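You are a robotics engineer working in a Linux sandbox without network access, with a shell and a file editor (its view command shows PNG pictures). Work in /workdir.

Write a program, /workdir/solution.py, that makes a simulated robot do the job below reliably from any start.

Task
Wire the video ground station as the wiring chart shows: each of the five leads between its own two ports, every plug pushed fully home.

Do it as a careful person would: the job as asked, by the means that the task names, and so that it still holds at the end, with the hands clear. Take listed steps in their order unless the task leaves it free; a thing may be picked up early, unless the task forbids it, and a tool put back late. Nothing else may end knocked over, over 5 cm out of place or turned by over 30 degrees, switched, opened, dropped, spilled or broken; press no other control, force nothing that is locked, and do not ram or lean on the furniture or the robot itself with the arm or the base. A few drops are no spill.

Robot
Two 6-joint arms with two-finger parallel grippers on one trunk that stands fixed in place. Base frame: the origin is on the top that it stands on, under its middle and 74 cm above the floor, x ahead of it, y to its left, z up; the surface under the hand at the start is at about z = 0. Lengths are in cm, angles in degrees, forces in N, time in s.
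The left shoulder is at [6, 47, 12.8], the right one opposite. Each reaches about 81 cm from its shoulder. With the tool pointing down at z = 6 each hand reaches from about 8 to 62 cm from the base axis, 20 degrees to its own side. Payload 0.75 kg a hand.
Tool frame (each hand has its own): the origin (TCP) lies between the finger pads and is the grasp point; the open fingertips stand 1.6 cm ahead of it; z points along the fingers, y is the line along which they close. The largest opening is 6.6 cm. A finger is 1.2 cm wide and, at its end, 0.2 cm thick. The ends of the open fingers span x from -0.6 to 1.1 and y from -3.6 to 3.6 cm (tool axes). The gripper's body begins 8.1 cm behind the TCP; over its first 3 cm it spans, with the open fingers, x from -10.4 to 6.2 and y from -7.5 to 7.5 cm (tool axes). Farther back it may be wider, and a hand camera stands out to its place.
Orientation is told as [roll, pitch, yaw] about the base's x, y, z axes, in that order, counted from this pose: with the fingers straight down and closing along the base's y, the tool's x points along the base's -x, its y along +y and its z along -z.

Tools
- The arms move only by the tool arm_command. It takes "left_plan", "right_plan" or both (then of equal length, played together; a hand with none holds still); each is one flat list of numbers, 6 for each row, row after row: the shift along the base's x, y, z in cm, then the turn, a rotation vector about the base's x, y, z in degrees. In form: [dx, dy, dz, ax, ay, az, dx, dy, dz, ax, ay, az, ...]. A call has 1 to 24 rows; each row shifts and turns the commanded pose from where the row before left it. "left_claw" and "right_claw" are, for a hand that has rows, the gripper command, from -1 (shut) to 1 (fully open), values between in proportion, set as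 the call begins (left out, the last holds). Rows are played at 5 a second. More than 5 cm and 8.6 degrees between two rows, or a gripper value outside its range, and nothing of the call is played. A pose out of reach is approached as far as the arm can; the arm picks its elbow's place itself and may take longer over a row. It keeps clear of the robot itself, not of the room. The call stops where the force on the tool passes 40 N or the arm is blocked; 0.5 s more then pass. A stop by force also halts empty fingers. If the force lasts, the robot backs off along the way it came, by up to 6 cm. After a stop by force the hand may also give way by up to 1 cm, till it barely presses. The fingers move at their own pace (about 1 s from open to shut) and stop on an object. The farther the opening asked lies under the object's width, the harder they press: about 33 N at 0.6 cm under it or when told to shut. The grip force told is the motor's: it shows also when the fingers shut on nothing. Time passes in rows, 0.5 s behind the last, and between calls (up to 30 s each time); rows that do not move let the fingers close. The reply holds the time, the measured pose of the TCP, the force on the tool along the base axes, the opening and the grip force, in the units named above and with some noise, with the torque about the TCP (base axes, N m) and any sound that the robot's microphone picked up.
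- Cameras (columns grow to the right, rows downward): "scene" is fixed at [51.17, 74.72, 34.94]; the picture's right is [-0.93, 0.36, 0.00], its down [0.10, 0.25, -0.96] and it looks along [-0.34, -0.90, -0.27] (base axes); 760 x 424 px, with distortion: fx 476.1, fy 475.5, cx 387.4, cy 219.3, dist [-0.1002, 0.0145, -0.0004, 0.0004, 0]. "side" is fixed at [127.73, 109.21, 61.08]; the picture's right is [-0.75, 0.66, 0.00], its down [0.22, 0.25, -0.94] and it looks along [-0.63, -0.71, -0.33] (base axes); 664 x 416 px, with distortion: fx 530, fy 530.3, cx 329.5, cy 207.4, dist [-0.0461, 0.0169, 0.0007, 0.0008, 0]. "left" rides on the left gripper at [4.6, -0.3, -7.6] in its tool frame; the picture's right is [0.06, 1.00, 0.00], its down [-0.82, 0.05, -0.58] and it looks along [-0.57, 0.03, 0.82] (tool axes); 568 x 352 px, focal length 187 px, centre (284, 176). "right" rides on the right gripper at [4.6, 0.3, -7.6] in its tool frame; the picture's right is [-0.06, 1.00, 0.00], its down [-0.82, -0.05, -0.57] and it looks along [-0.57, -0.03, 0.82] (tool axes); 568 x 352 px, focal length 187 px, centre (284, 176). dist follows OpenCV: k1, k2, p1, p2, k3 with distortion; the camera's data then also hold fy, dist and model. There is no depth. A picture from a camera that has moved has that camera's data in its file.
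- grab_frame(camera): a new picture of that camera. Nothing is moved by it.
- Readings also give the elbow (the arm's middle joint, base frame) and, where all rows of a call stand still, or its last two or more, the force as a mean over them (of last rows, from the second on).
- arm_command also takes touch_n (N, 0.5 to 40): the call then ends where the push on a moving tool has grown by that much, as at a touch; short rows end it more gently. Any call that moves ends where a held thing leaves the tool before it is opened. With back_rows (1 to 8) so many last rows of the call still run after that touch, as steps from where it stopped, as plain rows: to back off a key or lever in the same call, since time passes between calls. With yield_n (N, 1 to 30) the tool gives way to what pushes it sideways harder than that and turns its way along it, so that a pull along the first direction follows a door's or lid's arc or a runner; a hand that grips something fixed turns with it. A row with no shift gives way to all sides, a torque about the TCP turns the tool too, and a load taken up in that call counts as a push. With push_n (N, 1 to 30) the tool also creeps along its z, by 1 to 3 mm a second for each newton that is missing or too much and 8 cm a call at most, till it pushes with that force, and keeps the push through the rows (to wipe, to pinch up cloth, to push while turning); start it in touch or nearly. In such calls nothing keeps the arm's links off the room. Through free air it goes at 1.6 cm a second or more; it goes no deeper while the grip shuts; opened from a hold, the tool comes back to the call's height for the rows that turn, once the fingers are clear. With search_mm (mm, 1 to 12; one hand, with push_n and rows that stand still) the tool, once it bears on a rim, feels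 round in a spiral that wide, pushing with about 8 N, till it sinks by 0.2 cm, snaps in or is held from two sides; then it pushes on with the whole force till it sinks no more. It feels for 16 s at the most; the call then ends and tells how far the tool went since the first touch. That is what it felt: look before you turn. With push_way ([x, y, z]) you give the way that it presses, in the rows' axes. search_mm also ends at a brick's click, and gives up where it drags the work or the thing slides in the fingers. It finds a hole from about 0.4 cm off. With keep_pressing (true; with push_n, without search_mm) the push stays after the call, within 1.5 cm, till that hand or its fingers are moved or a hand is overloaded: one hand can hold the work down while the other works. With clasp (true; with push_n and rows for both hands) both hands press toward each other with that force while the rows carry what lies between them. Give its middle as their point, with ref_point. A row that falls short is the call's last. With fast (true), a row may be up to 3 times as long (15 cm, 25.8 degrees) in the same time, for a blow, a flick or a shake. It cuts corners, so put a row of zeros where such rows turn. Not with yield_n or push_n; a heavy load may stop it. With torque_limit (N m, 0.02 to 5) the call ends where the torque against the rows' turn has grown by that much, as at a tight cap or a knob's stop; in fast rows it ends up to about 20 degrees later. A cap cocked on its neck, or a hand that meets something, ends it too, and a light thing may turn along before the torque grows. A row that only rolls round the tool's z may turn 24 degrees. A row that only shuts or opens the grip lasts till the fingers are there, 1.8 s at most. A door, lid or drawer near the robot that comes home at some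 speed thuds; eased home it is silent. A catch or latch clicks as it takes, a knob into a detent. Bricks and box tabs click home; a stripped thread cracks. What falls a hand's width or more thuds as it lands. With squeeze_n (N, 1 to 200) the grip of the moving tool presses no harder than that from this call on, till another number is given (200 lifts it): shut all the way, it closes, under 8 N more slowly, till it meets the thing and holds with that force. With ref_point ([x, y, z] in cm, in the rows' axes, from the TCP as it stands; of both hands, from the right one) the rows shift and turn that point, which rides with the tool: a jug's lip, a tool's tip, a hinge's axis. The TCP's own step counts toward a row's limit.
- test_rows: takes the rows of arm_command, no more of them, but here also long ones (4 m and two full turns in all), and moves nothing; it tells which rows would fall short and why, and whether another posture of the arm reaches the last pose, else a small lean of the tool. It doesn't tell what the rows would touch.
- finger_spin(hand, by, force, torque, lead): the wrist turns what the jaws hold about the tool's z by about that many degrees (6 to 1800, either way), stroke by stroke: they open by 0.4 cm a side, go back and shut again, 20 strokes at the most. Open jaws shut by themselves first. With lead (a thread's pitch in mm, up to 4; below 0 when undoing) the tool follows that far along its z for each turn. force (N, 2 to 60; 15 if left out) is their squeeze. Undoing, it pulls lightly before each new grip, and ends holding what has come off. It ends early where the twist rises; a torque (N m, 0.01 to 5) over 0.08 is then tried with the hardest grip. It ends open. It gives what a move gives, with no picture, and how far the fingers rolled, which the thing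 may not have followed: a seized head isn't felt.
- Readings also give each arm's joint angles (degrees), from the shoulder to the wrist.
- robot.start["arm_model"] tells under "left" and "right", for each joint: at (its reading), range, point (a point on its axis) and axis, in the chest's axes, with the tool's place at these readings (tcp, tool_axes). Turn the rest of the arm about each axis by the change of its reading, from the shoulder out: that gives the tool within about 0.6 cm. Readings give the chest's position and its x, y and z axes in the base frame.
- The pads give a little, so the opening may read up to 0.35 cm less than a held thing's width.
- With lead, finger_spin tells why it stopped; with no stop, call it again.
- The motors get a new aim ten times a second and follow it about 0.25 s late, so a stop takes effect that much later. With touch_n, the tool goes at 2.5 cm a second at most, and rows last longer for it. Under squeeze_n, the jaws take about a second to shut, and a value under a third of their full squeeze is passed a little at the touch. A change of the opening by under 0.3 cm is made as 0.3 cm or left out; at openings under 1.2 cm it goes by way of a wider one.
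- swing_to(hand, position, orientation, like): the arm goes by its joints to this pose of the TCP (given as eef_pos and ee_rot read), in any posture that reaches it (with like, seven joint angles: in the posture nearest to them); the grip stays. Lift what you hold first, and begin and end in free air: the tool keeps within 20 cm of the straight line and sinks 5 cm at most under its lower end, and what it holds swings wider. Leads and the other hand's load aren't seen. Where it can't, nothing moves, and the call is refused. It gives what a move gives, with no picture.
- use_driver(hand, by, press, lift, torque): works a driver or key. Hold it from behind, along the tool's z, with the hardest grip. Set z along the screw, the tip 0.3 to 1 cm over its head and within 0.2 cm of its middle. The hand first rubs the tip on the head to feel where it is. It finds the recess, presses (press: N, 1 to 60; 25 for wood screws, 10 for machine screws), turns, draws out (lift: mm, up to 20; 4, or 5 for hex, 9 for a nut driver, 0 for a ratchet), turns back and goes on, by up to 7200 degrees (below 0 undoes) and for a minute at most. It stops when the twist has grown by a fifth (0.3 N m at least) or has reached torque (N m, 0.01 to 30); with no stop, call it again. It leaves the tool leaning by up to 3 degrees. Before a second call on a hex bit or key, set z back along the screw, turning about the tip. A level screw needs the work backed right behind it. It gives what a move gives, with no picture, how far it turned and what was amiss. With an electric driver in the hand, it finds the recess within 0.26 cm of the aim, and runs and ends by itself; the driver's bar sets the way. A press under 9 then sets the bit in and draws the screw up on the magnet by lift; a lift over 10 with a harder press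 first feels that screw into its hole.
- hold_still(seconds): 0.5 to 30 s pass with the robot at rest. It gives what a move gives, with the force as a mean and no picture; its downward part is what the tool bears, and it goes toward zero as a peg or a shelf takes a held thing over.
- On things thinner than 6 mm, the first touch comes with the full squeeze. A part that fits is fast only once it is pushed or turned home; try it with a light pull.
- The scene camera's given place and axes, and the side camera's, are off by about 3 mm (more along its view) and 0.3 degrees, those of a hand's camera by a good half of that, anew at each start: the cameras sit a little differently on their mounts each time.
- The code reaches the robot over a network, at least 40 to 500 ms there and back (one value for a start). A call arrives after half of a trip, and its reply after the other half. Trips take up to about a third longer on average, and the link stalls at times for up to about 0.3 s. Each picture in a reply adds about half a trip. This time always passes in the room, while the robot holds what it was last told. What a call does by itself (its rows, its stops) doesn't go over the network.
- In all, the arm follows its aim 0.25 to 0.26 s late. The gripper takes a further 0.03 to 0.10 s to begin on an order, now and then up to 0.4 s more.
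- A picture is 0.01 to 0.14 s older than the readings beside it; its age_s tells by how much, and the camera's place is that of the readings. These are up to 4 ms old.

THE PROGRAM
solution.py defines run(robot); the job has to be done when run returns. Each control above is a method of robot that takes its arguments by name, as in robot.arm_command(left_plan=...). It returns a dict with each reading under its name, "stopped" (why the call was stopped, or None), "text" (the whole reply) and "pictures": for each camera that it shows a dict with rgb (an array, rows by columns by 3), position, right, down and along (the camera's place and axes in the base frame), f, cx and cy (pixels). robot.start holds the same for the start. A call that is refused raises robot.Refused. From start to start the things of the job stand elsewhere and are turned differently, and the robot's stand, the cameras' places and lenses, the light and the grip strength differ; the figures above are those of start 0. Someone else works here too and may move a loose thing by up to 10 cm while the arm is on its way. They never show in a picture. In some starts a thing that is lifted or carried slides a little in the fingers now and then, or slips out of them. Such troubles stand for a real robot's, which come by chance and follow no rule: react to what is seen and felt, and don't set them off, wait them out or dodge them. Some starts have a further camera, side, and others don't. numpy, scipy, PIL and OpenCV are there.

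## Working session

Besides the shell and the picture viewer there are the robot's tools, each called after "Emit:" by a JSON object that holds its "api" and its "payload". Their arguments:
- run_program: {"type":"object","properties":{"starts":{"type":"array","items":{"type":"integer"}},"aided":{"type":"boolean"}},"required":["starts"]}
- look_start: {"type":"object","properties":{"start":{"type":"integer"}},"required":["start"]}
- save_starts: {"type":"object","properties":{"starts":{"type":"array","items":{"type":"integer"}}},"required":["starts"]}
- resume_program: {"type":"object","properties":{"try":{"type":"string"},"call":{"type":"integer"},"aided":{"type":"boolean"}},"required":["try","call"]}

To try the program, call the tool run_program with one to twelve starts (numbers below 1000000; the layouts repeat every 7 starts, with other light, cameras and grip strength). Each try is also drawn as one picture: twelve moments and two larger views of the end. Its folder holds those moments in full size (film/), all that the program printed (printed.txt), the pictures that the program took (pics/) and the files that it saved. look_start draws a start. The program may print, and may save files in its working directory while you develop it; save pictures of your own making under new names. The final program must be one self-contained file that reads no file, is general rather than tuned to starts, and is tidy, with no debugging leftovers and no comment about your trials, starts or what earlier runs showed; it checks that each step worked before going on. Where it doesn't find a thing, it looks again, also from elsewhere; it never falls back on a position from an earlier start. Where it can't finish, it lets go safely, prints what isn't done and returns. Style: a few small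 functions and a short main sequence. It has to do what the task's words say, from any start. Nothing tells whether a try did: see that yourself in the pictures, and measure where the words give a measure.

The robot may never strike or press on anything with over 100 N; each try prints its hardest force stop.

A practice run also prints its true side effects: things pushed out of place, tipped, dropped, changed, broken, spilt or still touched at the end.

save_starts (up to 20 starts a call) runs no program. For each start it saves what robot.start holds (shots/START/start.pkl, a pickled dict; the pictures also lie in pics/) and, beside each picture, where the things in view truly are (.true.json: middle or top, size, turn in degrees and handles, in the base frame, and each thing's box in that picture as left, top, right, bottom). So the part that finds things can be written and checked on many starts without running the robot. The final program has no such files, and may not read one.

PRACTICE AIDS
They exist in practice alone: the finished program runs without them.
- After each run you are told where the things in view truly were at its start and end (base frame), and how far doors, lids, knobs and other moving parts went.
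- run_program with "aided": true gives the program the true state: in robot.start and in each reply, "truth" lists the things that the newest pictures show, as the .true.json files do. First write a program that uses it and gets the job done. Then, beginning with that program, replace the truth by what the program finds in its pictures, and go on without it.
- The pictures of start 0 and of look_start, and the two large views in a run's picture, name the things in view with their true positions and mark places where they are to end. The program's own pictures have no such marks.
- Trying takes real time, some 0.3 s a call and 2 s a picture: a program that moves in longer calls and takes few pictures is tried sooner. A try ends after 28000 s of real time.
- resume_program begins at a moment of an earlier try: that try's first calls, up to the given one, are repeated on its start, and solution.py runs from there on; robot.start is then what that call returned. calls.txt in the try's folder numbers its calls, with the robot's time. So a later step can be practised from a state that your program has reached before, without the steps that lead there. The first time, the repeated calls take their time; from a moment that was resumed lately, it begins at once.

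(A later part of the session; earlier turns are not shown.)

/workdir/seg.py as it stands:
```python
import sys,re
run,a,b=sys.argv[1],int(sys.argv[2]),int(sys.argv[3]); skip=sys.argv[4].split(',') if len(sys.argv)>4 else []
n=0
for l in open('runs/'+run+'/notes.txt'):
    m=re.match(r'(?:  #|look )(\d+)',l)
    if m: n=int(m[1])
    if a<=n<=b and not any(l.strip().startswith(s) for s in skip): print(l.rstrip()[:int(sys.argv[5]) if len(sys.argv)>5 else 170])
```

Emit:
{"api": "run_program", "payload": {"starts": [200,201,202,203,204,205,206,207,208,209,210,211], "aided": true}}

```text
start 200: the program ran to its end; ended at 1120 s after 790 calls; force stops 0; side effects: none; picture: runs/027_start200/film.png
truly, at the start (base frame, cm): blue lead middle [28.8, -26.5, 0.3]; blue plug middle [17.7, -27.3, 0.6], turned 78.0 degrees; blue plug middle [19.0, -21.3, 0.6], turned 78.0 degrees; red lead middle [35.3, -11.0, 0.3]; red plug middle [26.9, -18.3, 0.6], turned 114.0 degrees; red plug middle [24.3, -12.6, 0.6], turned 114.0 degrees; white lead middle [31.7, 2.5, 0.2]; white plug middle [24.1, -5.6, 0.5], turned 121.0 degrees; white plug middle [21.0, -0.3, 0.5], turned 121.0 degrees; yellow lead middle [34.2, 14.0, 0.3]; yellow plug middle [25.2, 7.0, 0.6], turned 112.0 degrees; yellow plug middle [22.9, 12.7, 0.6], turned 112.0 degrees; green lead middle [27.9, 26.7, 0.3]; green plug middle [16.9, 25.3, 0.6], turned 81.0 degrees; green plug middle [17.8, 31.4, 0.6], turned 81.0 degrees
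truly, at the end (base frame, cm): blue lead middle [24.4, -17.9, 1.9]; blue plug middle [14.0, -23.9, 3.7], turned 90.0 degrees; blue plug middle [14.0, -12.1, 3.6], turned 90.0 degrees; red lead middle [23.7, -8.9, 1.9]; red plug middle [13.9, -18.9, 3.6], turned 90.0 degrees; red plug middle [13.9, 1.2, 3.6], turned 90.0 degrees; white lead middle [24.3, -1.2, 1.6]; white plug middle [14.0, -7.7, 3.6], turned 90.0 degrees; white plug middle [13.9, 5.4, 3.6], turned 90.0 degrees; yellow lead middle [23.9, 5.3, 1.9]; yellow plug middle [13.7, -3.6, 3.6], turned 90.0 degrees; yellow plug middle [13.7, 14.5, 3.6], turned 90.0 degrees; green lead middle [24.3, 16.1, 1.7]; green plug middle [13.9, 9.6, 3.5], turned 90.0 degrees; green plug middle [13.9, 22.9, 3.6], turned 90.0 degrees
#283 shuffled
#685 green lead, receiver 9 V: the plug is not where it was seen
#726 green lead, receiver 9 V: the plug needs another hold
#790 All five leads are wired.

start 201: the program ran to its end; ended at 1068 s after 844 calls; force stops 0; side effects: none; picture: runs/027_start201/film.png
truly, at the start (base frame, cm): blue lead middle [36.5, -25.1, 0.2]; blue plug middle [25.8, -28.2, 0.6], turned 90.0 degrees; blue plug middle [25.8, -22.0, 0.6], turned 90.0 degrees; red lead middle [34.7, -11.9, 0.4]; red plug middle [25.0, -17.6, 0.6], turned 108.0 degrees; red plug middle [23.7, -12.0, 0.7], turned 104.0 degrees; white lead middle [27.9, -4.7, 0.2]; white plug middle [17.0, -2.8, 0.5], turned 63.0 degrees; white plug middle [19.6, 2.9, 0.5], turned 63.0 degrees; yellow lead middle [34.3, 13.8, 0.3]; yellow plug middle [23.8, 9.4, 0.6], turned 96.0 degrees; yellow plug middle [23.1, 15.6, 0.6], turned 96.0 degrees; green lead middle [29.4, 29.6, 0.3]; green plug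 middle [19.0, 25.6, 0.6], turned 94.0 degrees; green plug middle [18.5, 31.8, 0.6], turned 94.0 degrees
truly, at the end (base frame, cm): blue lead middle [24.4, -17.9, 1.8]; blue plug middle [14.0, -23.9, 3.6], turned 90.0 degrees; blue plug middle [14.0, -12.1, 3.6], turned 90.0 degrees; red lead middle [23.7, -9.0, 1.9]; red plug middle [13.9, -18.9, 3.6], turned 90.0 degrees; red plug middle [13.9, 1.2, 3.6], turned 89.0 degrees; white lead middle [24.3, -1.0, 1.7]; white plug middle [14.0, -7.7, 3.6], turned 91.0 degrees; white plug middle [14.0, 5.4, 3.6], turned 90.0 degrees; yellow lead middle [23.9, 5.4, 1.9]; yellow plug middle [13.7, -3.6, 3.6], turned 90.0 degrees; yellow plug middle [13.7, 14.5, 3.6], turned 90.0 degrees; green lead middle [24.3, 16.1, 1.8]; green plug middle [13.9, 9.6, 3.6], turned 90.0 degrees; green plug middle [13.9, 22.9, 3.6], turned 90.0 degrees
#284 shuffled
#389 white lead, recorder 5 V: the plug does not go in
#709 yellow lead, receiver VIDEO: the plug needs another hold
#844 All five leads are wired.

start 202: the program ran to its end; ended at 1017 s after 846 calls; force stops 0; side effects: none; picture: runs/027_start202/film.png
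truly, at the start (base frame, cm): blue lead middle [30.1, -25.7, 0.3]; blue plug middle [19.8, -29.7, 0.6], turned 96.0 degrees; blue plug middle [19.1, -23.5, 0.6], turned 93.0 degrees; red lead middle [28.1, -16.5, 0.3]; red plug middle [17.2, -19.3, 0.6], turned 87.0 degrees; red plug middle [17.6, -13.1, 0.6], turned 87.0 degrees; white lead middle [28.0, 0.0, 0.3]; white plug middle [16.9, -3.1, 0.5], turned 91.0 degrees; white plug middle [17.8, 3.2, 0.5], turned 91.0 degrees; yellow lead middle [31.3, 8.8, 0.4]; yellow plug middle [20.1, 10.2, 0.6], turned 66.0 degrees; yellow plug middle [22.3, 15.9, 0.6], turned 67.0 degrees; green lead middle [33.3, 22.6, 0.3]; green plug middle [22.2, 21.3, 0.6], turned 80.0 degrees; green plug middle [23.2, 27.4, 0.6], turned 80.0 degrees
truly, at the end (base frame, cm): blue lead middle [24.4, -18.0, 1.9]; blue plug middle [14.0, -23.9, 3.6], turned 90.0 degrees; blue plug middle [14.0, -12.1, 3.6], turned 90.0 degrees; red lead middle [23.4, -10.0, 1.8]; red plug middle [13.9, -18.9, 3.6], turned 90.0 degrees; red plug middle [13.9, 1.2, 3.6], turned 90.0 degrees; white lead middle [22.8, -3.8, 2.0]; white plug middle [14.0, -7.7, 3.6], turned 90.0 degrees; white plug middle [14.0, 5.4, 3.6], turned 90.0 degrees; yellow lead middle [23.8, 4.6, 2.1]; yellow plug middle [13.7, -3.6, 3.6], turned 90.0 degrees; yellow plug middle [13.7, 14.5, 3.6], turned 90.0 degrees; green lead middle [24.3, 16.1, 1.8]; green plug middle [13.9, 9.6, 3.6], turned 90.0 degrees; green plug middle [13.9, 22.9, 3.6], turned 90.0 degrees
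#286 shuffled
#479 red lead, monitor 12 V: the plug needs another hold
#595 blue lead, monitor VIDEO: the plug needs another hold
#846 All five leads are wired.

start 203: the program ran to its end; ended at 974 s after 812 calls; force stops 0; side effects: none; picture: runs/027_start203/film.png
truly, at the start (base frame, cm): blue lead middle [30.3, -34.7, 0.3]; blue plug middle [19.2, -34.2, 0.6], turned 71.0 degrees; blue plug middle [21.2, -28.3, 0.6], turned 71.0 degrees; red lead middle [41.6, -6.5, -0.1]; red plug middle [30.6, -8.9, 0.7], turned 85.0 degrees; red plug middle [31.5, -0.6, 1.0], turned 74.0 degrees; white lead middle [33.2, -4.2, 0.2]; white plug middle [22.2, -4.8, 0.5], turned 78.0 degrees; white plug middle [23.4, 1.2, 0.5], turned 75.0 degrees; yellow lead middle [31.0, 12.8, 0.3]; yellow plug middle [20.1, 9.4, 0.6], turned 92.0 degrees; yellow plug middle [20.0, 15.6, 0.6], turned 92.0 degrees; green lead middle [38.6, 25.2, 0.2]; green plug middle [29.5, 18.8, 0.6], turned 109.0 degrees; green plug middle [27.5, 24.7, 0.6], turned 109.0 degrees
truly, at the end (base frame, cm): blue lead middle [24.4, -17.9, 1.9]; blue plug middle [14.0, -23.9, 3.6], turned 90.0 degrees; blue plug middle [14.0, -12.1, 3.6], turned 90.0 degrees; red lead middle [23.7, -8.9, 1.9]; red plug middle [13.9, -18.9, 3.6], turned 90.0 degrees; red plug middle [13.9, 1.2, 3.6], turned 89.0 degrees; white lead middle [24.3, -1.0, 1.7]; white plug middle [14.0, -7.7, 3.6], turned 90.0 degrees; white plug middle [14.0, 5.4, 3.6], turned 90.0 degrees; yellow lead middle [23.9, 5.3, 1.9]; yellow plug middle [13.7, -3.6, 3.6], turned 90.0 degrees; yellow plug middle [13.7, 14.5, 3.6], turned 90.0 degrees; green lead middle [24.3, 16.2, 1.8]; green plug middle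 [13.9, 9.6, 3.6], turned 90.0 degrees; green plug middle [13.9, 22.9, 3.6], turned 90.0 degrees
#280 shuffled
#544 blue lead, monitor VIDEO: the plug needs another hold
#669 yellow lead, receiver VIDEO: the plug needs another hold
#812 All five leads are wired.

start 204: the program ran to its end; ended at 1109 s after 797 calls; force stops 0; side effects: none; picture: runs/027_start204/film.png
truly, at the start (base frame, cm): blue lead middle [32.2, -22.7, 0.4]; blue plug middle [22.5, -29.2, 0.6], turned 109.0 degrees; blue plug middle [21.7, -22.9, 0.6], turned 111.0 degrees; red lead middle [29.5, -14.7, 0.3]; red plug middle [19.9, -18.1, 0.7], turned 90.0 degrees; red plug middle [17.7, -12.7, 0.6], turned 94.0 degrees; white lead middle [30.7, -2.3, 0.2]; white plug middle [20.8, -7.3, 0.5], turned 100.0 degrees; white plug middle [19.7, -1.2, 0.5], turned 100.0 degrees; yellow lead middle [30.4, 13.5, 0.3]; yellow plug middle [20.5, 8.5, 0.6], turned 106.0 degrees; yellow plug middle [18.8, 14.4, 0.6], turned 106.0 degrees; green lead middle [36.6, 22.4, 0.2]; green plug middle [26.6, 17.4, 0.6], turned 100.0 degrees; green plug middle [25.5, 23.5, 0.6], turned 100.0 degrees
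truly, at the end (base frame, cm): blue lead middle [24.3, -17.6, 1.9]; blue plug middle [13.9, -23.9, 3.6], turned 90.0 degrees; blue plug middle [14.0, -12.1, 3.6], turned 90.0 degrees; red lead middle [21.6, -8.7, 3.2]; red plug middle [14.1, -18.9, 3.6], turned 89.0 degrees; red plug middle [13.9, 1.2, 3.6], turned 90.0 degrees; white lead middle [24.3, -1.0, 1.6]; white plug middle [14.0, -7.7, 3.6], turned 90.0 degrees; white plug middle [14.0, 5.4, 3.6], turned 90.0 degrees; yellow lead middle [23.9, 4.7, 1.9]; yellow plug middle [13.7, -3.6, 3.6], turned 90.0 degrees; yellow plug middle [13.7, 14.5, 3.6], turned 90.0 degrees; green lead middle [24.3, 16.1, 1.8]; green plug middle [13.9, 9.6, 3.5], turned 90.0 degrees; green plug middle [13.9, 22.9, 3.6], turned 90.0 degrees
#275 shuffled
#527 blue lead, monitor VIDEO: the plug needs another hold
#649 yellow lead, receiver VIDEO: the plug needs another hold
#797 All five leads are wired.

start 205: the program ran to its end; ended at 1216 s after 885 calls; force stops 0; side effects: none; picture: runs/027_start205/film.png
truly, at the start (base frame, cm): blue lead middle [34.3, -25.0, 0.4]; blue plug middle [26.4, -31.1, 0.6], turned 107.0 degrees; blue plug middle [22.1, -25.6, 0.6], turned 99.0 degrees; red lead middle [33.8, -21.8, 0.3]; red plug middle [22.9, -19.3, 0.6], turned 61.0 degrees; red plug middle [26.0, -13.9, 0.6], turned 60.0 degrees; white lead middle [31.6, 1.0, 0.2]; white plug middle [21.7, -4.1, 0.5], turned 101.0 degrees; white plug middle [20.5, 2.0, 0.5], turned 101.0 degrees; yellow lead middle [29.2, 14.7, 0.3]; yellow plug middle [19.1, 9.7, 0.6], turned 100.0 degrees; yellow plug middle [18.0, 15.8, 0.6], turned 100.0 degrees; green lead middle [30.0, 33.0, 0.3]; green plug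 middle [22.1, 25.2, 0.6], turned 118.0 degrees; green plug middle [19.1, 30.7, 0.6], turned 118.0 degrees
truly, at the end (base frame, cm): blue lead middle [24.3, -17.4, 1.8]; blue plug middle [14.0, -23.9, 3.6], turned 90.0 degrees; blue plug middle [14.0, -12.1, 3.6], turned 90.0 degrees; red lead middle [23.7, -9.0, 2.0]; red plug middle [13.9, -18.9, 3.6], turned 91.0 degrees; red plug middle [13.9, 1.2, 3.6], turned 89.0 degrees; white lead middle [24.3, -1.1, 1.7]; white plug middle [14.0, -7.7, 3.6], turned 90.0 degrees; white plug middle [14.0, 5.4, 3.6], turned 89.0 degrees; yellow lead middle [24.0, 5.3, 1.9]; yellow plug middle [13.8, -3.6, 3.6], turned 90.0 degrees; yellow plug middle [13.8, 14.5, 3.6], turned 90.0 degrees; green lead middle [24.3, 16.1, 1.8]; green plug middle [13.9, 9.6, 3.6], turned 90.0 degrees; green plug middle [14.0, 22.9, 3.6], turned 90.0 degrees
#306 shuffled
#530 blue lead, recorder OUT: the plug needs another hold
#616 blue lead, monitor VIDEO: the plug needs another hold
#820 green lead, receiver 9 V: the plug needs another hold
#885 All five leads are wired.

start 206: the program ran to its end; ended at 1548 s after 983 calls; force stops 0; side effects: none; picture: runs/027_start206/film.png
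truly, at the start (base frame, cm): blue lead middle [27.0, -32.2, 0.3]; blue plug middle [16.2, -34.5, 0.6], turned 86.0 degrees; blue plug middle [16.6, -28.3, 0.6], turned 86.0 degrees; red lead middle [28.6, -11.8, 0.3]; red plug middle [19.6, -17.4, 0.6], turned 114.0 degrees; red plug middle [17.1, -11.8, 0.6], turned 114.0 degrees; white lead middle [33.9, -3.2, 0.2]; white plug middle [23.4, -7.1, 0.5], turned 94.0 degrees; white plug middle [23.0, -0.9, 0.5], turned 94.0 degrees; yellow lead middle [31.4, 8.1, 0.3]; yellow plug middle [20.1, 7.8, 0.6], turned 76.0 degrees; yellow plug middle [21.6, 13.8, 0.6], turned 76.0 degrees; green lead middle [31.3, 25.9, 0.3]; green plug middle [22.8, 18.6, 0.6], turned 114.0 degrees; green plug middle [20.2, 24.3, 0.6], turned 114.0 degrees
truly, at the end (base frame, cm): blue lead middle [24.5, -18.0, 1.7]; blue plug middle [14.0, -23.9, 3.6], turned 90.0 degrees; blue plug middle [14.1, -12.1, 3.5], turned 88.0 degrees; red lead middle [18.7, -9.3, 2.7]; red plug middle [13.9, -18.9, 3.6], turned 90.0 degrees; red plug middle [13.9, 1.2, 3.6], turned 90.0 degrees; white lead middle [24.3, -1.1, 1.6]; white plug middle [14.0, -7.7, 3.6], turned 90.0 degrees; white plug middle [13.9, 5.4, 3.6], turned 90.0 degrees; yellow lead middle [23.9, 5.3, 2.0]; yellow plug middle [13.7, -3.6, 3.6], turned 90.0 degrees; yellow plug middle [13.7, 14.5, 3.6], turned 90.0 degrees; green lead middle [24.3, 16.1, 1.8]; green plug middle [13.9, 9.6, 3.6], turned 90.0 degrees; green plug middle [13.9, 22.9, 3.6], turned 90.0 degrees
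#287 shuffled
#479 red lead, hub 12 V: the plug needs another hold
#645 blue lead, monitor VIDEO: the plug needs another hold
#847 green lead, receiver 9 V: the plug needs another hold
#983 All five leads are wired.

start 207: the program ran to its end; ended at 1078 s after 769 calls; force stops 0; side effects: none; picture: runs/027_start207/film.png
truly, at the start (base frame, cm): blue lead middle [28.8, -26.5, 0.3]; blue plug middle [17.7, -27.3, 0.6], turned 78.0 degrees; blue plug middle [18.9, -21.3, 0.6], turned 78.0 degrees; red lead middle [35.3, -11.0, 0.3]; red plug middle [26.9, -18.3, 0.6], turned 114.0 degrees; red plug middle [24.3, -12.6, 0.6], turned 114.0 degrees; white lead middle [31.7, 2.5, 0.2]; white plug middle [24.1, -5.6, 0.5], turned 121.0 degrees; white plug middle [21.0, -0.3, 0.5], turned 121.0 degrees; yellow lead middle [34.2, 13.9, 0.3]; yellow plug middle [25.2, 6.9, 0.6], turned 112.0 degrees; yellow plug middle [22.9, 12.7, 0.6], turned 112.0 degrees; green lead middle [27.9, 26.7, 0.3]; green plug middle [16.9, 25.3, 0.6], turned 81.0 degrees; green plug middle [17.8, 31.4, 0.6], turned 81.0 degrees
truly, at the end (base frame, cm): blue lead middle [24.4, -17.9, 1.8]; blue plug middle [14.0, -23.9, 3.6], turned 90.0 degrees; blue plug middle [13.9, -12.1, 3.6], turned 90.0 degrees; red lead middle [23.7, -8.9, 1.9]; red plug middle [13.9, -18.9, 3.6], turned 91.0 degrees; red plug middle [13.9, 1.2, 3.6], turned 90.0 degrees; white lead middle [24.3, -1.2, 1.7]; white plug middle [14.0, -7.7, 3.6], turned 90.0 degrees; white plug middle [14.0, 5.4, 3.6], turned 90.0 degrees; yellow lead middle [23.9, 5.3, 1.9]; yellow plug middle [13.7, -3.6, 3.6], turned 90.0 degrees; yellow plug middle [13.7, 14.5, 3.6], turned 90.0 degrees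; green lead middle [24.3, 16.1, 1.8]; green plug middle [13.9, 9.6, 3.6], turned 90.0 degrees; green plug middle [13.9, 22.9, 3.6], turned 90.0 degrees
#285 shuffled
#397 white lead, hub 5 V: the plug needs another hold
#769 All five leads are wired.

start 208: the program ran to its end; ended at 1327 s after 956 calls; force stops 0; side effects: none; picture: runs/027_start208/film.png
truly, at the start (base frame, cm): blue lead middle [36.5, -25.1, 0.2]; blue plug middle [25.8, -28.2, 0.6], turned 90.0 degrees; blue plug middle [25.8, -22.0, 0.6], turned 90.0 degrees; red lead middle [34.7, -11.9, 0.4]; red plug middle [25.0, -17.6, 0.6], turned 108.0 degrees; red plug middle [23.7, -12.0, 0.7], turned 104.0 degrees; white lead middle [27.9, -4.7, 0.2]; white plug middle [17.0, -2.8, 0.5], turned 63.0 degrees; white plug middle [19.6, 2.9, 0.5], turned 63.0 degrees; yellow lead middle [34.3, 13.8, 0.3]; yellow plug middle [23.8, 9.4, 0.6], turned 96.0 degrees; yellow plug middle [23.1, 15.6, 0.6], turned 96.0 degrees; green lead middle [29.4, 29.6, 0.3]; green plug middle [19.0, 25.6, 0.6], turned 94.0 degrees; green plug middle [18.5, 31.8, 0.6], turned 94.0 degrees
truly, at the end (base frame, cm): blue lead middle [24.3, -17.7, 1.9]; blue plug middle [14.0, -23.9, 3.6], turned 90.0 degrees; blue plug middle [14.0, -12.1, 3.7], turned 90.0 degrees; red lead middle [23.7, -8.2, 2.1]; red plug middle [14.0, -18.8, 3.6], turned 93.0 degrees; red plug middle [13.9, 1.2, 3.6], turned 90.0 degrees; white lead middle [24.3, -0.4, 1.7]; white plug middle [14.0, -7.7, 3.6], turned 90.0 degrees; white plug middle [14.0, 5.4, 3.6], turned 90.0 degrees; yellow lead middle [24.0, 5.4, 2.0]; yellow plug middle [13.7, -3.6, 3.6], turned 90.0 degrees; yellow plug middle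 [13.7, 14.5, 3.6], turned 90.0 degrees; green lead middle [24.3, 16.2, 1.8]; green plug middle [13.9, 9.6, 3.6], turned 91.0 degrees; green plug middle [13.9, 22.9, 3.6], turned 90.0 degrees
#295 shuffled
#553 blue lead, recorder OUT: the plug needs another hold
#810 green lead, receiver 9 V: the plug needs another hold
#956 All five leads are wired.

start 209: the program ran to its end; ended at 1596 s after 1231 calls; force stops 0; side effects: none; picture: runs/027_start209/film.png
truly, at the start (base frame, cm): blue lead middle [30.1, -25.7, 0.3]; blue plug middle [19.8, -29.7, 0.6], turned 96.0 degrees; blue plug middle [19.1, -23.5, 0.6], turned 93.0 degrees; red lead middle [28.1, -16.5, 0.3]; red plug middle [17.2, -19.3, 0.6], turned 87.0 degrees; red plug middle [17.6, -13.1, 0.6], turned 87.0 degrees; white lead middle [28.0, 0.0, 0.3]; white plug middle [16.9, -3.1, 0.5], turned 91.0 degrees; white plug middle [17.8, 3.2, 0.5], turned 91.0 degrees; yellow lead middle [31.3, 8.8, 0.4]; yellow plug middle [20.1, 10.2, 0.6], turned 66.0 degrees; yellow plug middle [22.3, 15.9, 0.6], turned 67.0 degrees; green lead middle [33.3, 22.6, 0.3]; green plug middle [22.2, 21.3, 0.6], turned 80.0 degrees; green plug middle [23.2, 27.4, 0.6], turned 80.0 degrees
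truly, at the end (base frame, cm): blue lead middle [23.5, -15.1, 2.8]; blue plug middle [14.0, -23.9, 3.6], turned 91.0 degrees; blue plug middle [14.8, -3.0, 1.3], turned 50.0 degrees; red lead middle [23.5, -9.8, 1.6]; red plug middle [14.0, -18.9, 3.6], turned 90.0 degrees; red plug middle [13.9, 1.2, 3.6], turned 90.0 degrees; white lead middle [22.3, -1.7, 2.2]; white plug middle [14.0, -7.8, 3.5], turned 88.0 degrees; white plug middle [14.0, 5.4, 3.6], turned 90.0 degrees; yellow lead middle [23.8, 5.9, 1.7]; yellow plug middle [13.7, -3.6, 3.6], turned 90.0 degrees; yellow plug middle [13.7, 14.5, 3.6], turned 90.0 degrees; green lead middle [24.3, 16.1, 1.8]; green plug middle [13.9, 9.6, 3.6], turned 90.0 degrees; green plug middle [13.9, 22.9, 3.6], turned 90.0 degrees
#287 shuffled
#402 red lead, hub 12 V: the plug is not where it was seen
#414 red lead, hub 12 V: the plug is not where it was seen
#594 blue lead, monitor VIDEO: the plug needs another hold
#803 green lead, receiver 9 V: the plug needs another hold
#919 white lead, hub 5 V: the plug has shifted in the fingers
#1090 blue lead, recorder OUT: the plug is not where it was seen
#1106 blue lead, recorder OUT: the plug is not where it was seen
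#1122 blue lead, recorder OUT: the plug is not where it was seen
#1138 blue lead, recorder OUT: the plug is not where it was seen
#1154 blue lead, recorder OUT: the plug is not where it was seen
#1170 blue lead, recorder OUT: the plug is not where it was seen
#1186 blue lead, recorder OUT: the plug is not where it was seen
#1202 blue lead, recorder OUT: the plug is not where it was seen
#1231 Not pushed home: recorder OUT

start 210: the program ran to its end; ended at 1147 s after 928 calls; force stops 0; side effects: none; picture: runs/027_start210/film.png
truly, at the start (base frame, cm): blue lead middle [30.3, -34.7, 0.3]; blue plug middle [19.2, -34.2, 0.6], turned 71.0 degrees; blue plug middle [21.2, -28.3, 0.6], turned 71.0 degrees; red lead middle [41.6, -6.5, -0.1]; red plug middle [30.6, -8.9, 0.7], turned 85.0 degrees; red plug middle [31.5, -0.6, 1.0], turned 74.0 degrees; white lead middle [33.2, -4.2, 0.2]; white plug middle [22.2, -4.8, 0.5], turned 78.0 degrees; white plug middle [23.4, 1.2, 0.5], turned 75.0 degrees; yellow lead middle [31.0, 12.8, 0.3]; yellow plug middle [20.1, 9.4, 0.6], turned 92.0 degrees; yellow plug middle [20.0, 15.6, 0.6], turned 92.0 degrees; green lead middle [38.6, 25.2, 0.2]; green plug middle [29.5, 18.8, 0.6], turned 109.0 degrees; green plug middle [27.5, 24.7, 0.6], turned 109.0 degrees
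truly, at the end (base frame, cm): blue lead middle [24.4, -17.9, 1.9]; blue plug middle [14.0, -23.9, 3.7], turned 90.0 degrees; blue plug middle [14.0, -12.1, 3.6], turned 90.0 degrees; red lead middle [23.6, -8.9, 1.8]; red plug middle [13.9, -18.9, 3.6], turned 90.0 degrees; red plug middle [13.9, 1.2, 3.6], turned 90.0 degrees; white lead middle [22.2, -0.8, 2.1]; white plug middle [14.0, -7.7, 3.6], turned -89.0 degrees; white plug middle [14.0, 5.3, 3.6], turned -92.0 degrees; yellow lead middle [23.9, 5.2, 1.8]; yellow plug middle [13.7, -3.6, 3.6], turned 90.0 degrees; yellow plug middle [13.7, 14.5, 3.6], turned 90.0 degrees; green lead middle [24.3, 16.1, 1.7]; green plug middle [14.0, 9.6, 3.5], turned 90.0 degrees; green plug middle [13.9, 22.9, 3.6], turned 90.0 degrees
#284 shuffled
#350 white lead, hub 5 V: the plug needs another hold
#437 white lead, hub 5 V: the plug needs another hold
#474 white lead, hub 5 V: the plug needs another hold
#864 green lead, receiver 9 V: the plug needs another hold
#928 All five leads are wired.

start 211: the program ran to its end; ended at 1779 s after 1500 calls; force stops 0; side effects: station blue lead a is still touched; picture: runs/027_start211/film.png
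truly, at the start (base frame, cm): blue lead middle [32.2, -22.7, 0.4]; blue plug middle [22.5, -29.2, 0.6], turned 109.0 degrees; blue plug middle [21.8, -22.9, 0.6], turned 111.0 degrees; red lead middle [29.5, -14.7, 0.3]; red plug middle [19.9, -18.0, 0.7], turned 90.0 degrees; red plug middle [17.7, -12.7, 0.6], turned 94.0 degrees; white lead middle [30.7, -2.3, 0.2]; white plug middle [20.8, -7.3, 0.5], turned 100.0 degrees; white plug middle [19.7, -1.2, 0.5], turned 100.0 degrees; yellow lead middle [30.4, 13.5, 0.3]; yellow plug middle [20.5, 8.5, 0.6], turned 106.0 degrees; yellow plug middle [18.8, 14.4, 0.6], turned 106.0 degrees; green lead middle [36.6, 22.4, 0.2]; green plug middle [26.6, 17.4, 0.6], turned 100.0 degrees; green plug middle [25.5, 23.5, 0.6], turned 100.0 degrees
truly, at the end (base frame, cm): blue lead middle [24.6, -19.6, 1.1]; blue plug middle [14.0, -23.9, 3.5], turned 90.0 degrees; blue plug middle [14.9, -18.9, 0.6], turned 109.0 degrees; red lead middle [23.7, -8.9, 1.8]; red plug middle [14.0, -18.9, 3.7], turned 91.0 degrees; red plug middle [13.9, 1.2, 3.6], turned 90.0 degrees; white lead middle [24.3, -1.0, 1.7]; white plug middle [14.0, -7.7, 3.6], turned 90.0 degrees; white plug middle [14.0, 5.4, 3.6], turned 90.0 degrees; yellow lead middle [24.0, 5.0, 2.0]; yellow plug middle [13.7, -3.6, 3.6], turned 90.0 degrees; yellow plug middle [13.8, 14.5, 3.6], turned 89.0 degrees; green lead middle [22.5, 17.2, 2.1]; green plug middle [13.3, 17.9, 1.6], turned 33.0 degrees; green plug middle [13.9, 22.9, 3.6], turned 90.0 degrees
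#255 shuffled
#431 red lead, monitor 12 V: the fingers did not close on the plug alone
#458 red lead, monitor 12 V: the fingers did not close on the plug alone
#486 red lead, monitor 12 V: the fingers did not close on the plug alone
#513 red lead, monitor 12 V: the fingers did not close on the plug alone
#541 red lead, monitor 12 V: the fingers did not close on the plug alone
#569 red lead, monitor 12 V: the fingers did not close on the plug alone
#596 red lead, monitor 12 V: the fingers did not close on the plug alone
#658 blue lead, recorder OUT: the plug is not where it was seen
#668 blue lead, recorder OUT: the plug is not where it was seen
#678 blue lead, recorder OUT: the plug is not where it was seen
#688 blue lead, recorder OUT: the plug is not where it was seen
#698 blue lead, recorder OUT: the plug is not where it was seen
#708 blue lead, recorder OUT: the plug is not where it was seen
#718 blue lead, recorder OUT: the plug is not where it was seen
#941 red lead, monitor 12 V: the fingers did not close on the plug alone
#968 red lead, monitor 12 V: the fingers did not close on the plug alone
#996 red lead, monitor 12 V: the fingers did not close on the plug alone
#1024 red lead, monitor 12 V: the fingers did not close on the plug alone
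#1050 red lead, monitor 12 V: the fingers did not close on the plug alone
#1076 red lead, monitor 12 V: the fingers did not close on the plug alone
#1102 red lead, monitor 12 V: the fingers did not close on the plug alone
#1128 red lead, monitor 12 V: the fingers did not close on the plug alone
#1264 red lead, monitor 12 V: the fingers did not close on the plug alone
#1298 red lead, monitor 12 V: the plug needs another hold
#1502 call cap
```

```bash
cd /workdir && cp old/final_a.py solution.py && python - <<'E'
import glob,re,numpy as np,cv2
from PIL import Image
ims=[]
for s in (204,206,209,210,211,208):
    f=sorted(glob.glob(f'runs/027_start{s}/pics/*scene.png'))[-1]
    a=np.array(Image.open(f).convert('RGB'))[190:424,170:520]; a=cv2.resize(a,None,fx=1.45,fy=1.45,interpolation=cv2.INTER_CUBIC)
    cv2.putText(a,str(s),(5,20),0,0.7,(255,0,0),2); ims.append(a)
Image.fromarray(np.vstack([np.hstack(ims[:3]),np.hstack(ims[3:])])).save('v/a.png')
E
python seg.py 027_start211 395 460 'cand,test,  #,#,miss,look' 170; python seg.py 027_start211 600 660 'cand,test,  #,#,miss,look,lean ' 170
```

```text
lean [0.12 0.01 0.01] [0.18 0.27 0.19] [ 3.9 10.2 -2.2] [ 0. -0. -0.]
lean [ 0.32 -0.05 -0.05] [0.09 0.17 0.14] [ 8.4 10.4 -0.5] [ 5.  -1.  -1.5]
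lean [ 0.5  -0.04 -0.04] [-0.    0.07  0.19] [ 9.7  1.8 -3.5] [10. -2. -3.]
lean [ 0.62 -0.05 -0.05] [0.1  0.07 0.04] [13.9  2.  -3.7] [14.  -2.8 -4.2]
lean [ 1.05 -0.08 -0.07] [-0.03 -0.02  0.49] [19.4  6.3 -1.8] [17.  -3.4 -5.1]
leaned [ 1.05 -0.08 -0.07] [19.4  6.3 -1.8] 17.00 True None
at_port hub 12 V 0.75 [-0.06 -0.    0.02] [14.    2.03  3.61] hd 179.9 pitch 0.5 TRUE d=[ 0.06 -0.03  0.01] yaw 180.0 pitch -1
JOB red monitor 12 V [ 19.61 -23.18   0.66] hd 227.1 pitch -0.1 TRUE d=[-0.72 -0.74 -1.14] yaw 227.0 pitch 0
refit 0.86 [ 20.07 -22.53   1.57] hd 227.6 pitch -4.9 TRUE d=[-0.26 -0.09 -0.23] yaw 227.0 pitch 0
HOLD right Hold(swerve=-15, tilt=30) True
refit 0.85 [ 19.91 -22.65   1.41] hd 228.8 pitch -9.9 TRUE d=[-0.42 -0.21 -0.39] yaw 227.0 pitch 0
refit 0.83 [ 19.99 -22.63   1.58] hd 227.6 pitch -6.7 TRUE d=[-0.34 -0.19 -0.22] yaw 227.0 pitch 0
bottom [ 0.06  0.01 -0.34  0.08 -0.18  0.19]
PRINT red lead, monitor 12 V: the fingers did not close on the plug alone
at_port monitor 12 V 0.00 [0. 0. 0.] [ 13.93 -18.08   3.6 ] hd 180.0 pitch -0.0 TRUE d=[-6.4   4.36  1.8 ] yaw 227.0 pitch 0
at_port monitor 12 V 0.00 [0. 0. 0.] [ 13.93 -18.08   3.6 ] hd 180.0 pitch -0.0 TRUE d=[-6.4   4.36  1.8 ] yaw 227.0 pitch 0
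JOB red monitor 12 V [ 19.56 -22.29   0.66] hd 228.7 pitch 0.0 TRUE d=[-0.77  0.15 -1.14] yaw 227.0 pitch 0
refit 0.85 [ 20.04 -22.52   1.53] hd 228.2 pitch -5.4 TRUE d=[-0.29 -0.08 -0.27] yaw 227.0 pitch 0
HOLD right Hold(swerve=-15, tilt=30) True
refit 0.83 [ 19.93 -22.63   1.45] hd 228.2 pitch -8.2 TRUE d=[-0.4  -0.19 -0.35] yaw 227.0 pitch 0
refit 0.83 [ 19.96 -22.64   1.56] hd 228.0 pitch -7.8 TRUE d=[-0.37 -0.2  -0.24] yaw 227.0 pitch 0
bottom [-0.02 -0.03 -0.41 -0.01 -0.27  0.13]
PRINT red lead, monitor 12 V: the fingers did not close on the plug alone
at_port monitor 12 V 0.00 [0. 0. 0.] [ 13.93 -18.08   3.6 ] hd 180.0 pitch -0.0 TRUE d=[-6.4   4.26  1.8 ] yaw 226.0 pitch 0
at_port monitor 12 V 0.00 [0. 0. 0.] [ 13.93 -18.08   3.6 ] hd 180.0 pitch -0.0 TRUE d=[-6.2   4.16  1.8 ] yaw 226.0 pitch 0
JOB blue monitor VIDEO [ 23.22 -28.66   0.6 ] hd 213.9 pitch 0.1 TRUE d=[-0.06 -0.09  0.  ] yaw 214.0 pitch 0
refit 0.96 [ 23.31 -28.63   0.78] hd 213.4 pitch 1.9 TRUE d=[ 0.02 -0.06  0.18] yaw 214.0 pitch 0
HOLD right Hold(swerve=-15, tilt=30) True
refit 0.95 [ 23.35 -28.62   0.76] hd 213.5 pitch 2.0 TRUE d=[ 0.06 -0.05  0.16] yaw 214.0 pitch 0
refit 0.90 [ 23.35 -28.62   0.72] hd 213.6 pitch 1.5 TRUE d=[ 0.06 -0.05  0.12] yaw 214.0 pitch 0
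bottom [-0.02 -0.   -0.04  0.01 -0.25 -0.11]
refit 0.76 [ 23.23 -28.55   0.66] hd 199.8 pitch 0.1 TRUE d=[-0.05  0.01  0.06] yaw 200.0 pitch 0
held [ 23.17 -28.57   0.6 ] hd 199.8 pitch -0.3 TRUE d=[-0.12 -0.01  0.  ] yaw 200.0 pitch 0
find_tip [0.86 0.86 0.85 0.86 0.86] [ 0.02  0.02 -0.  ] [-0.24 -0.34  0.33] [ 17.92 -23.18   3.8 ] hd 180.8 pitch -1.1 TRUE d=[-0.06 -0.03  0.  ] yaw 181.0 pitch -1
find_tip [0.82 0.82 0.82 0.82 0.82] [-0.    0.02  0.01] [-0.19 -0.28  0.26] [ 15.39 -23.07   3.54] hd 179.9 pitch 0.0 TRUE d=[-0.09 -0.03 -0.06] yaw 180.0 pitch 0
leaned [ 0.97 -0.01 -0.01] [18.6  4.9 -3.9] 17.00 True None
at_port monitor VIDEO 0.73 [0.01 0.02 0.05] [ 13.92 -23.09   3.65] hd 180.0 pitch -1.0 TRUE d=[-0.05 -0.05  0.05] yaw 180.0 pitch 0
JOB blue recorder OUT [ 20.54 -21.59   0.6 ] hd 233.3 pitch 0.0 TRUE d=[-0.06 -0.01  0.  ] yaw 233.0 pitch 0
PRINT blue lead, recorder OUT: the plug is not where it was seen
at_port recorder OUT 0.00 [0. 0. 0.] [ 13.93 -11.28   3.6 ] hd 180.0 pitch -0.0 TRUE d=[-0.04 11.76 -0.  ] yaw 180.0 pitch 0
```

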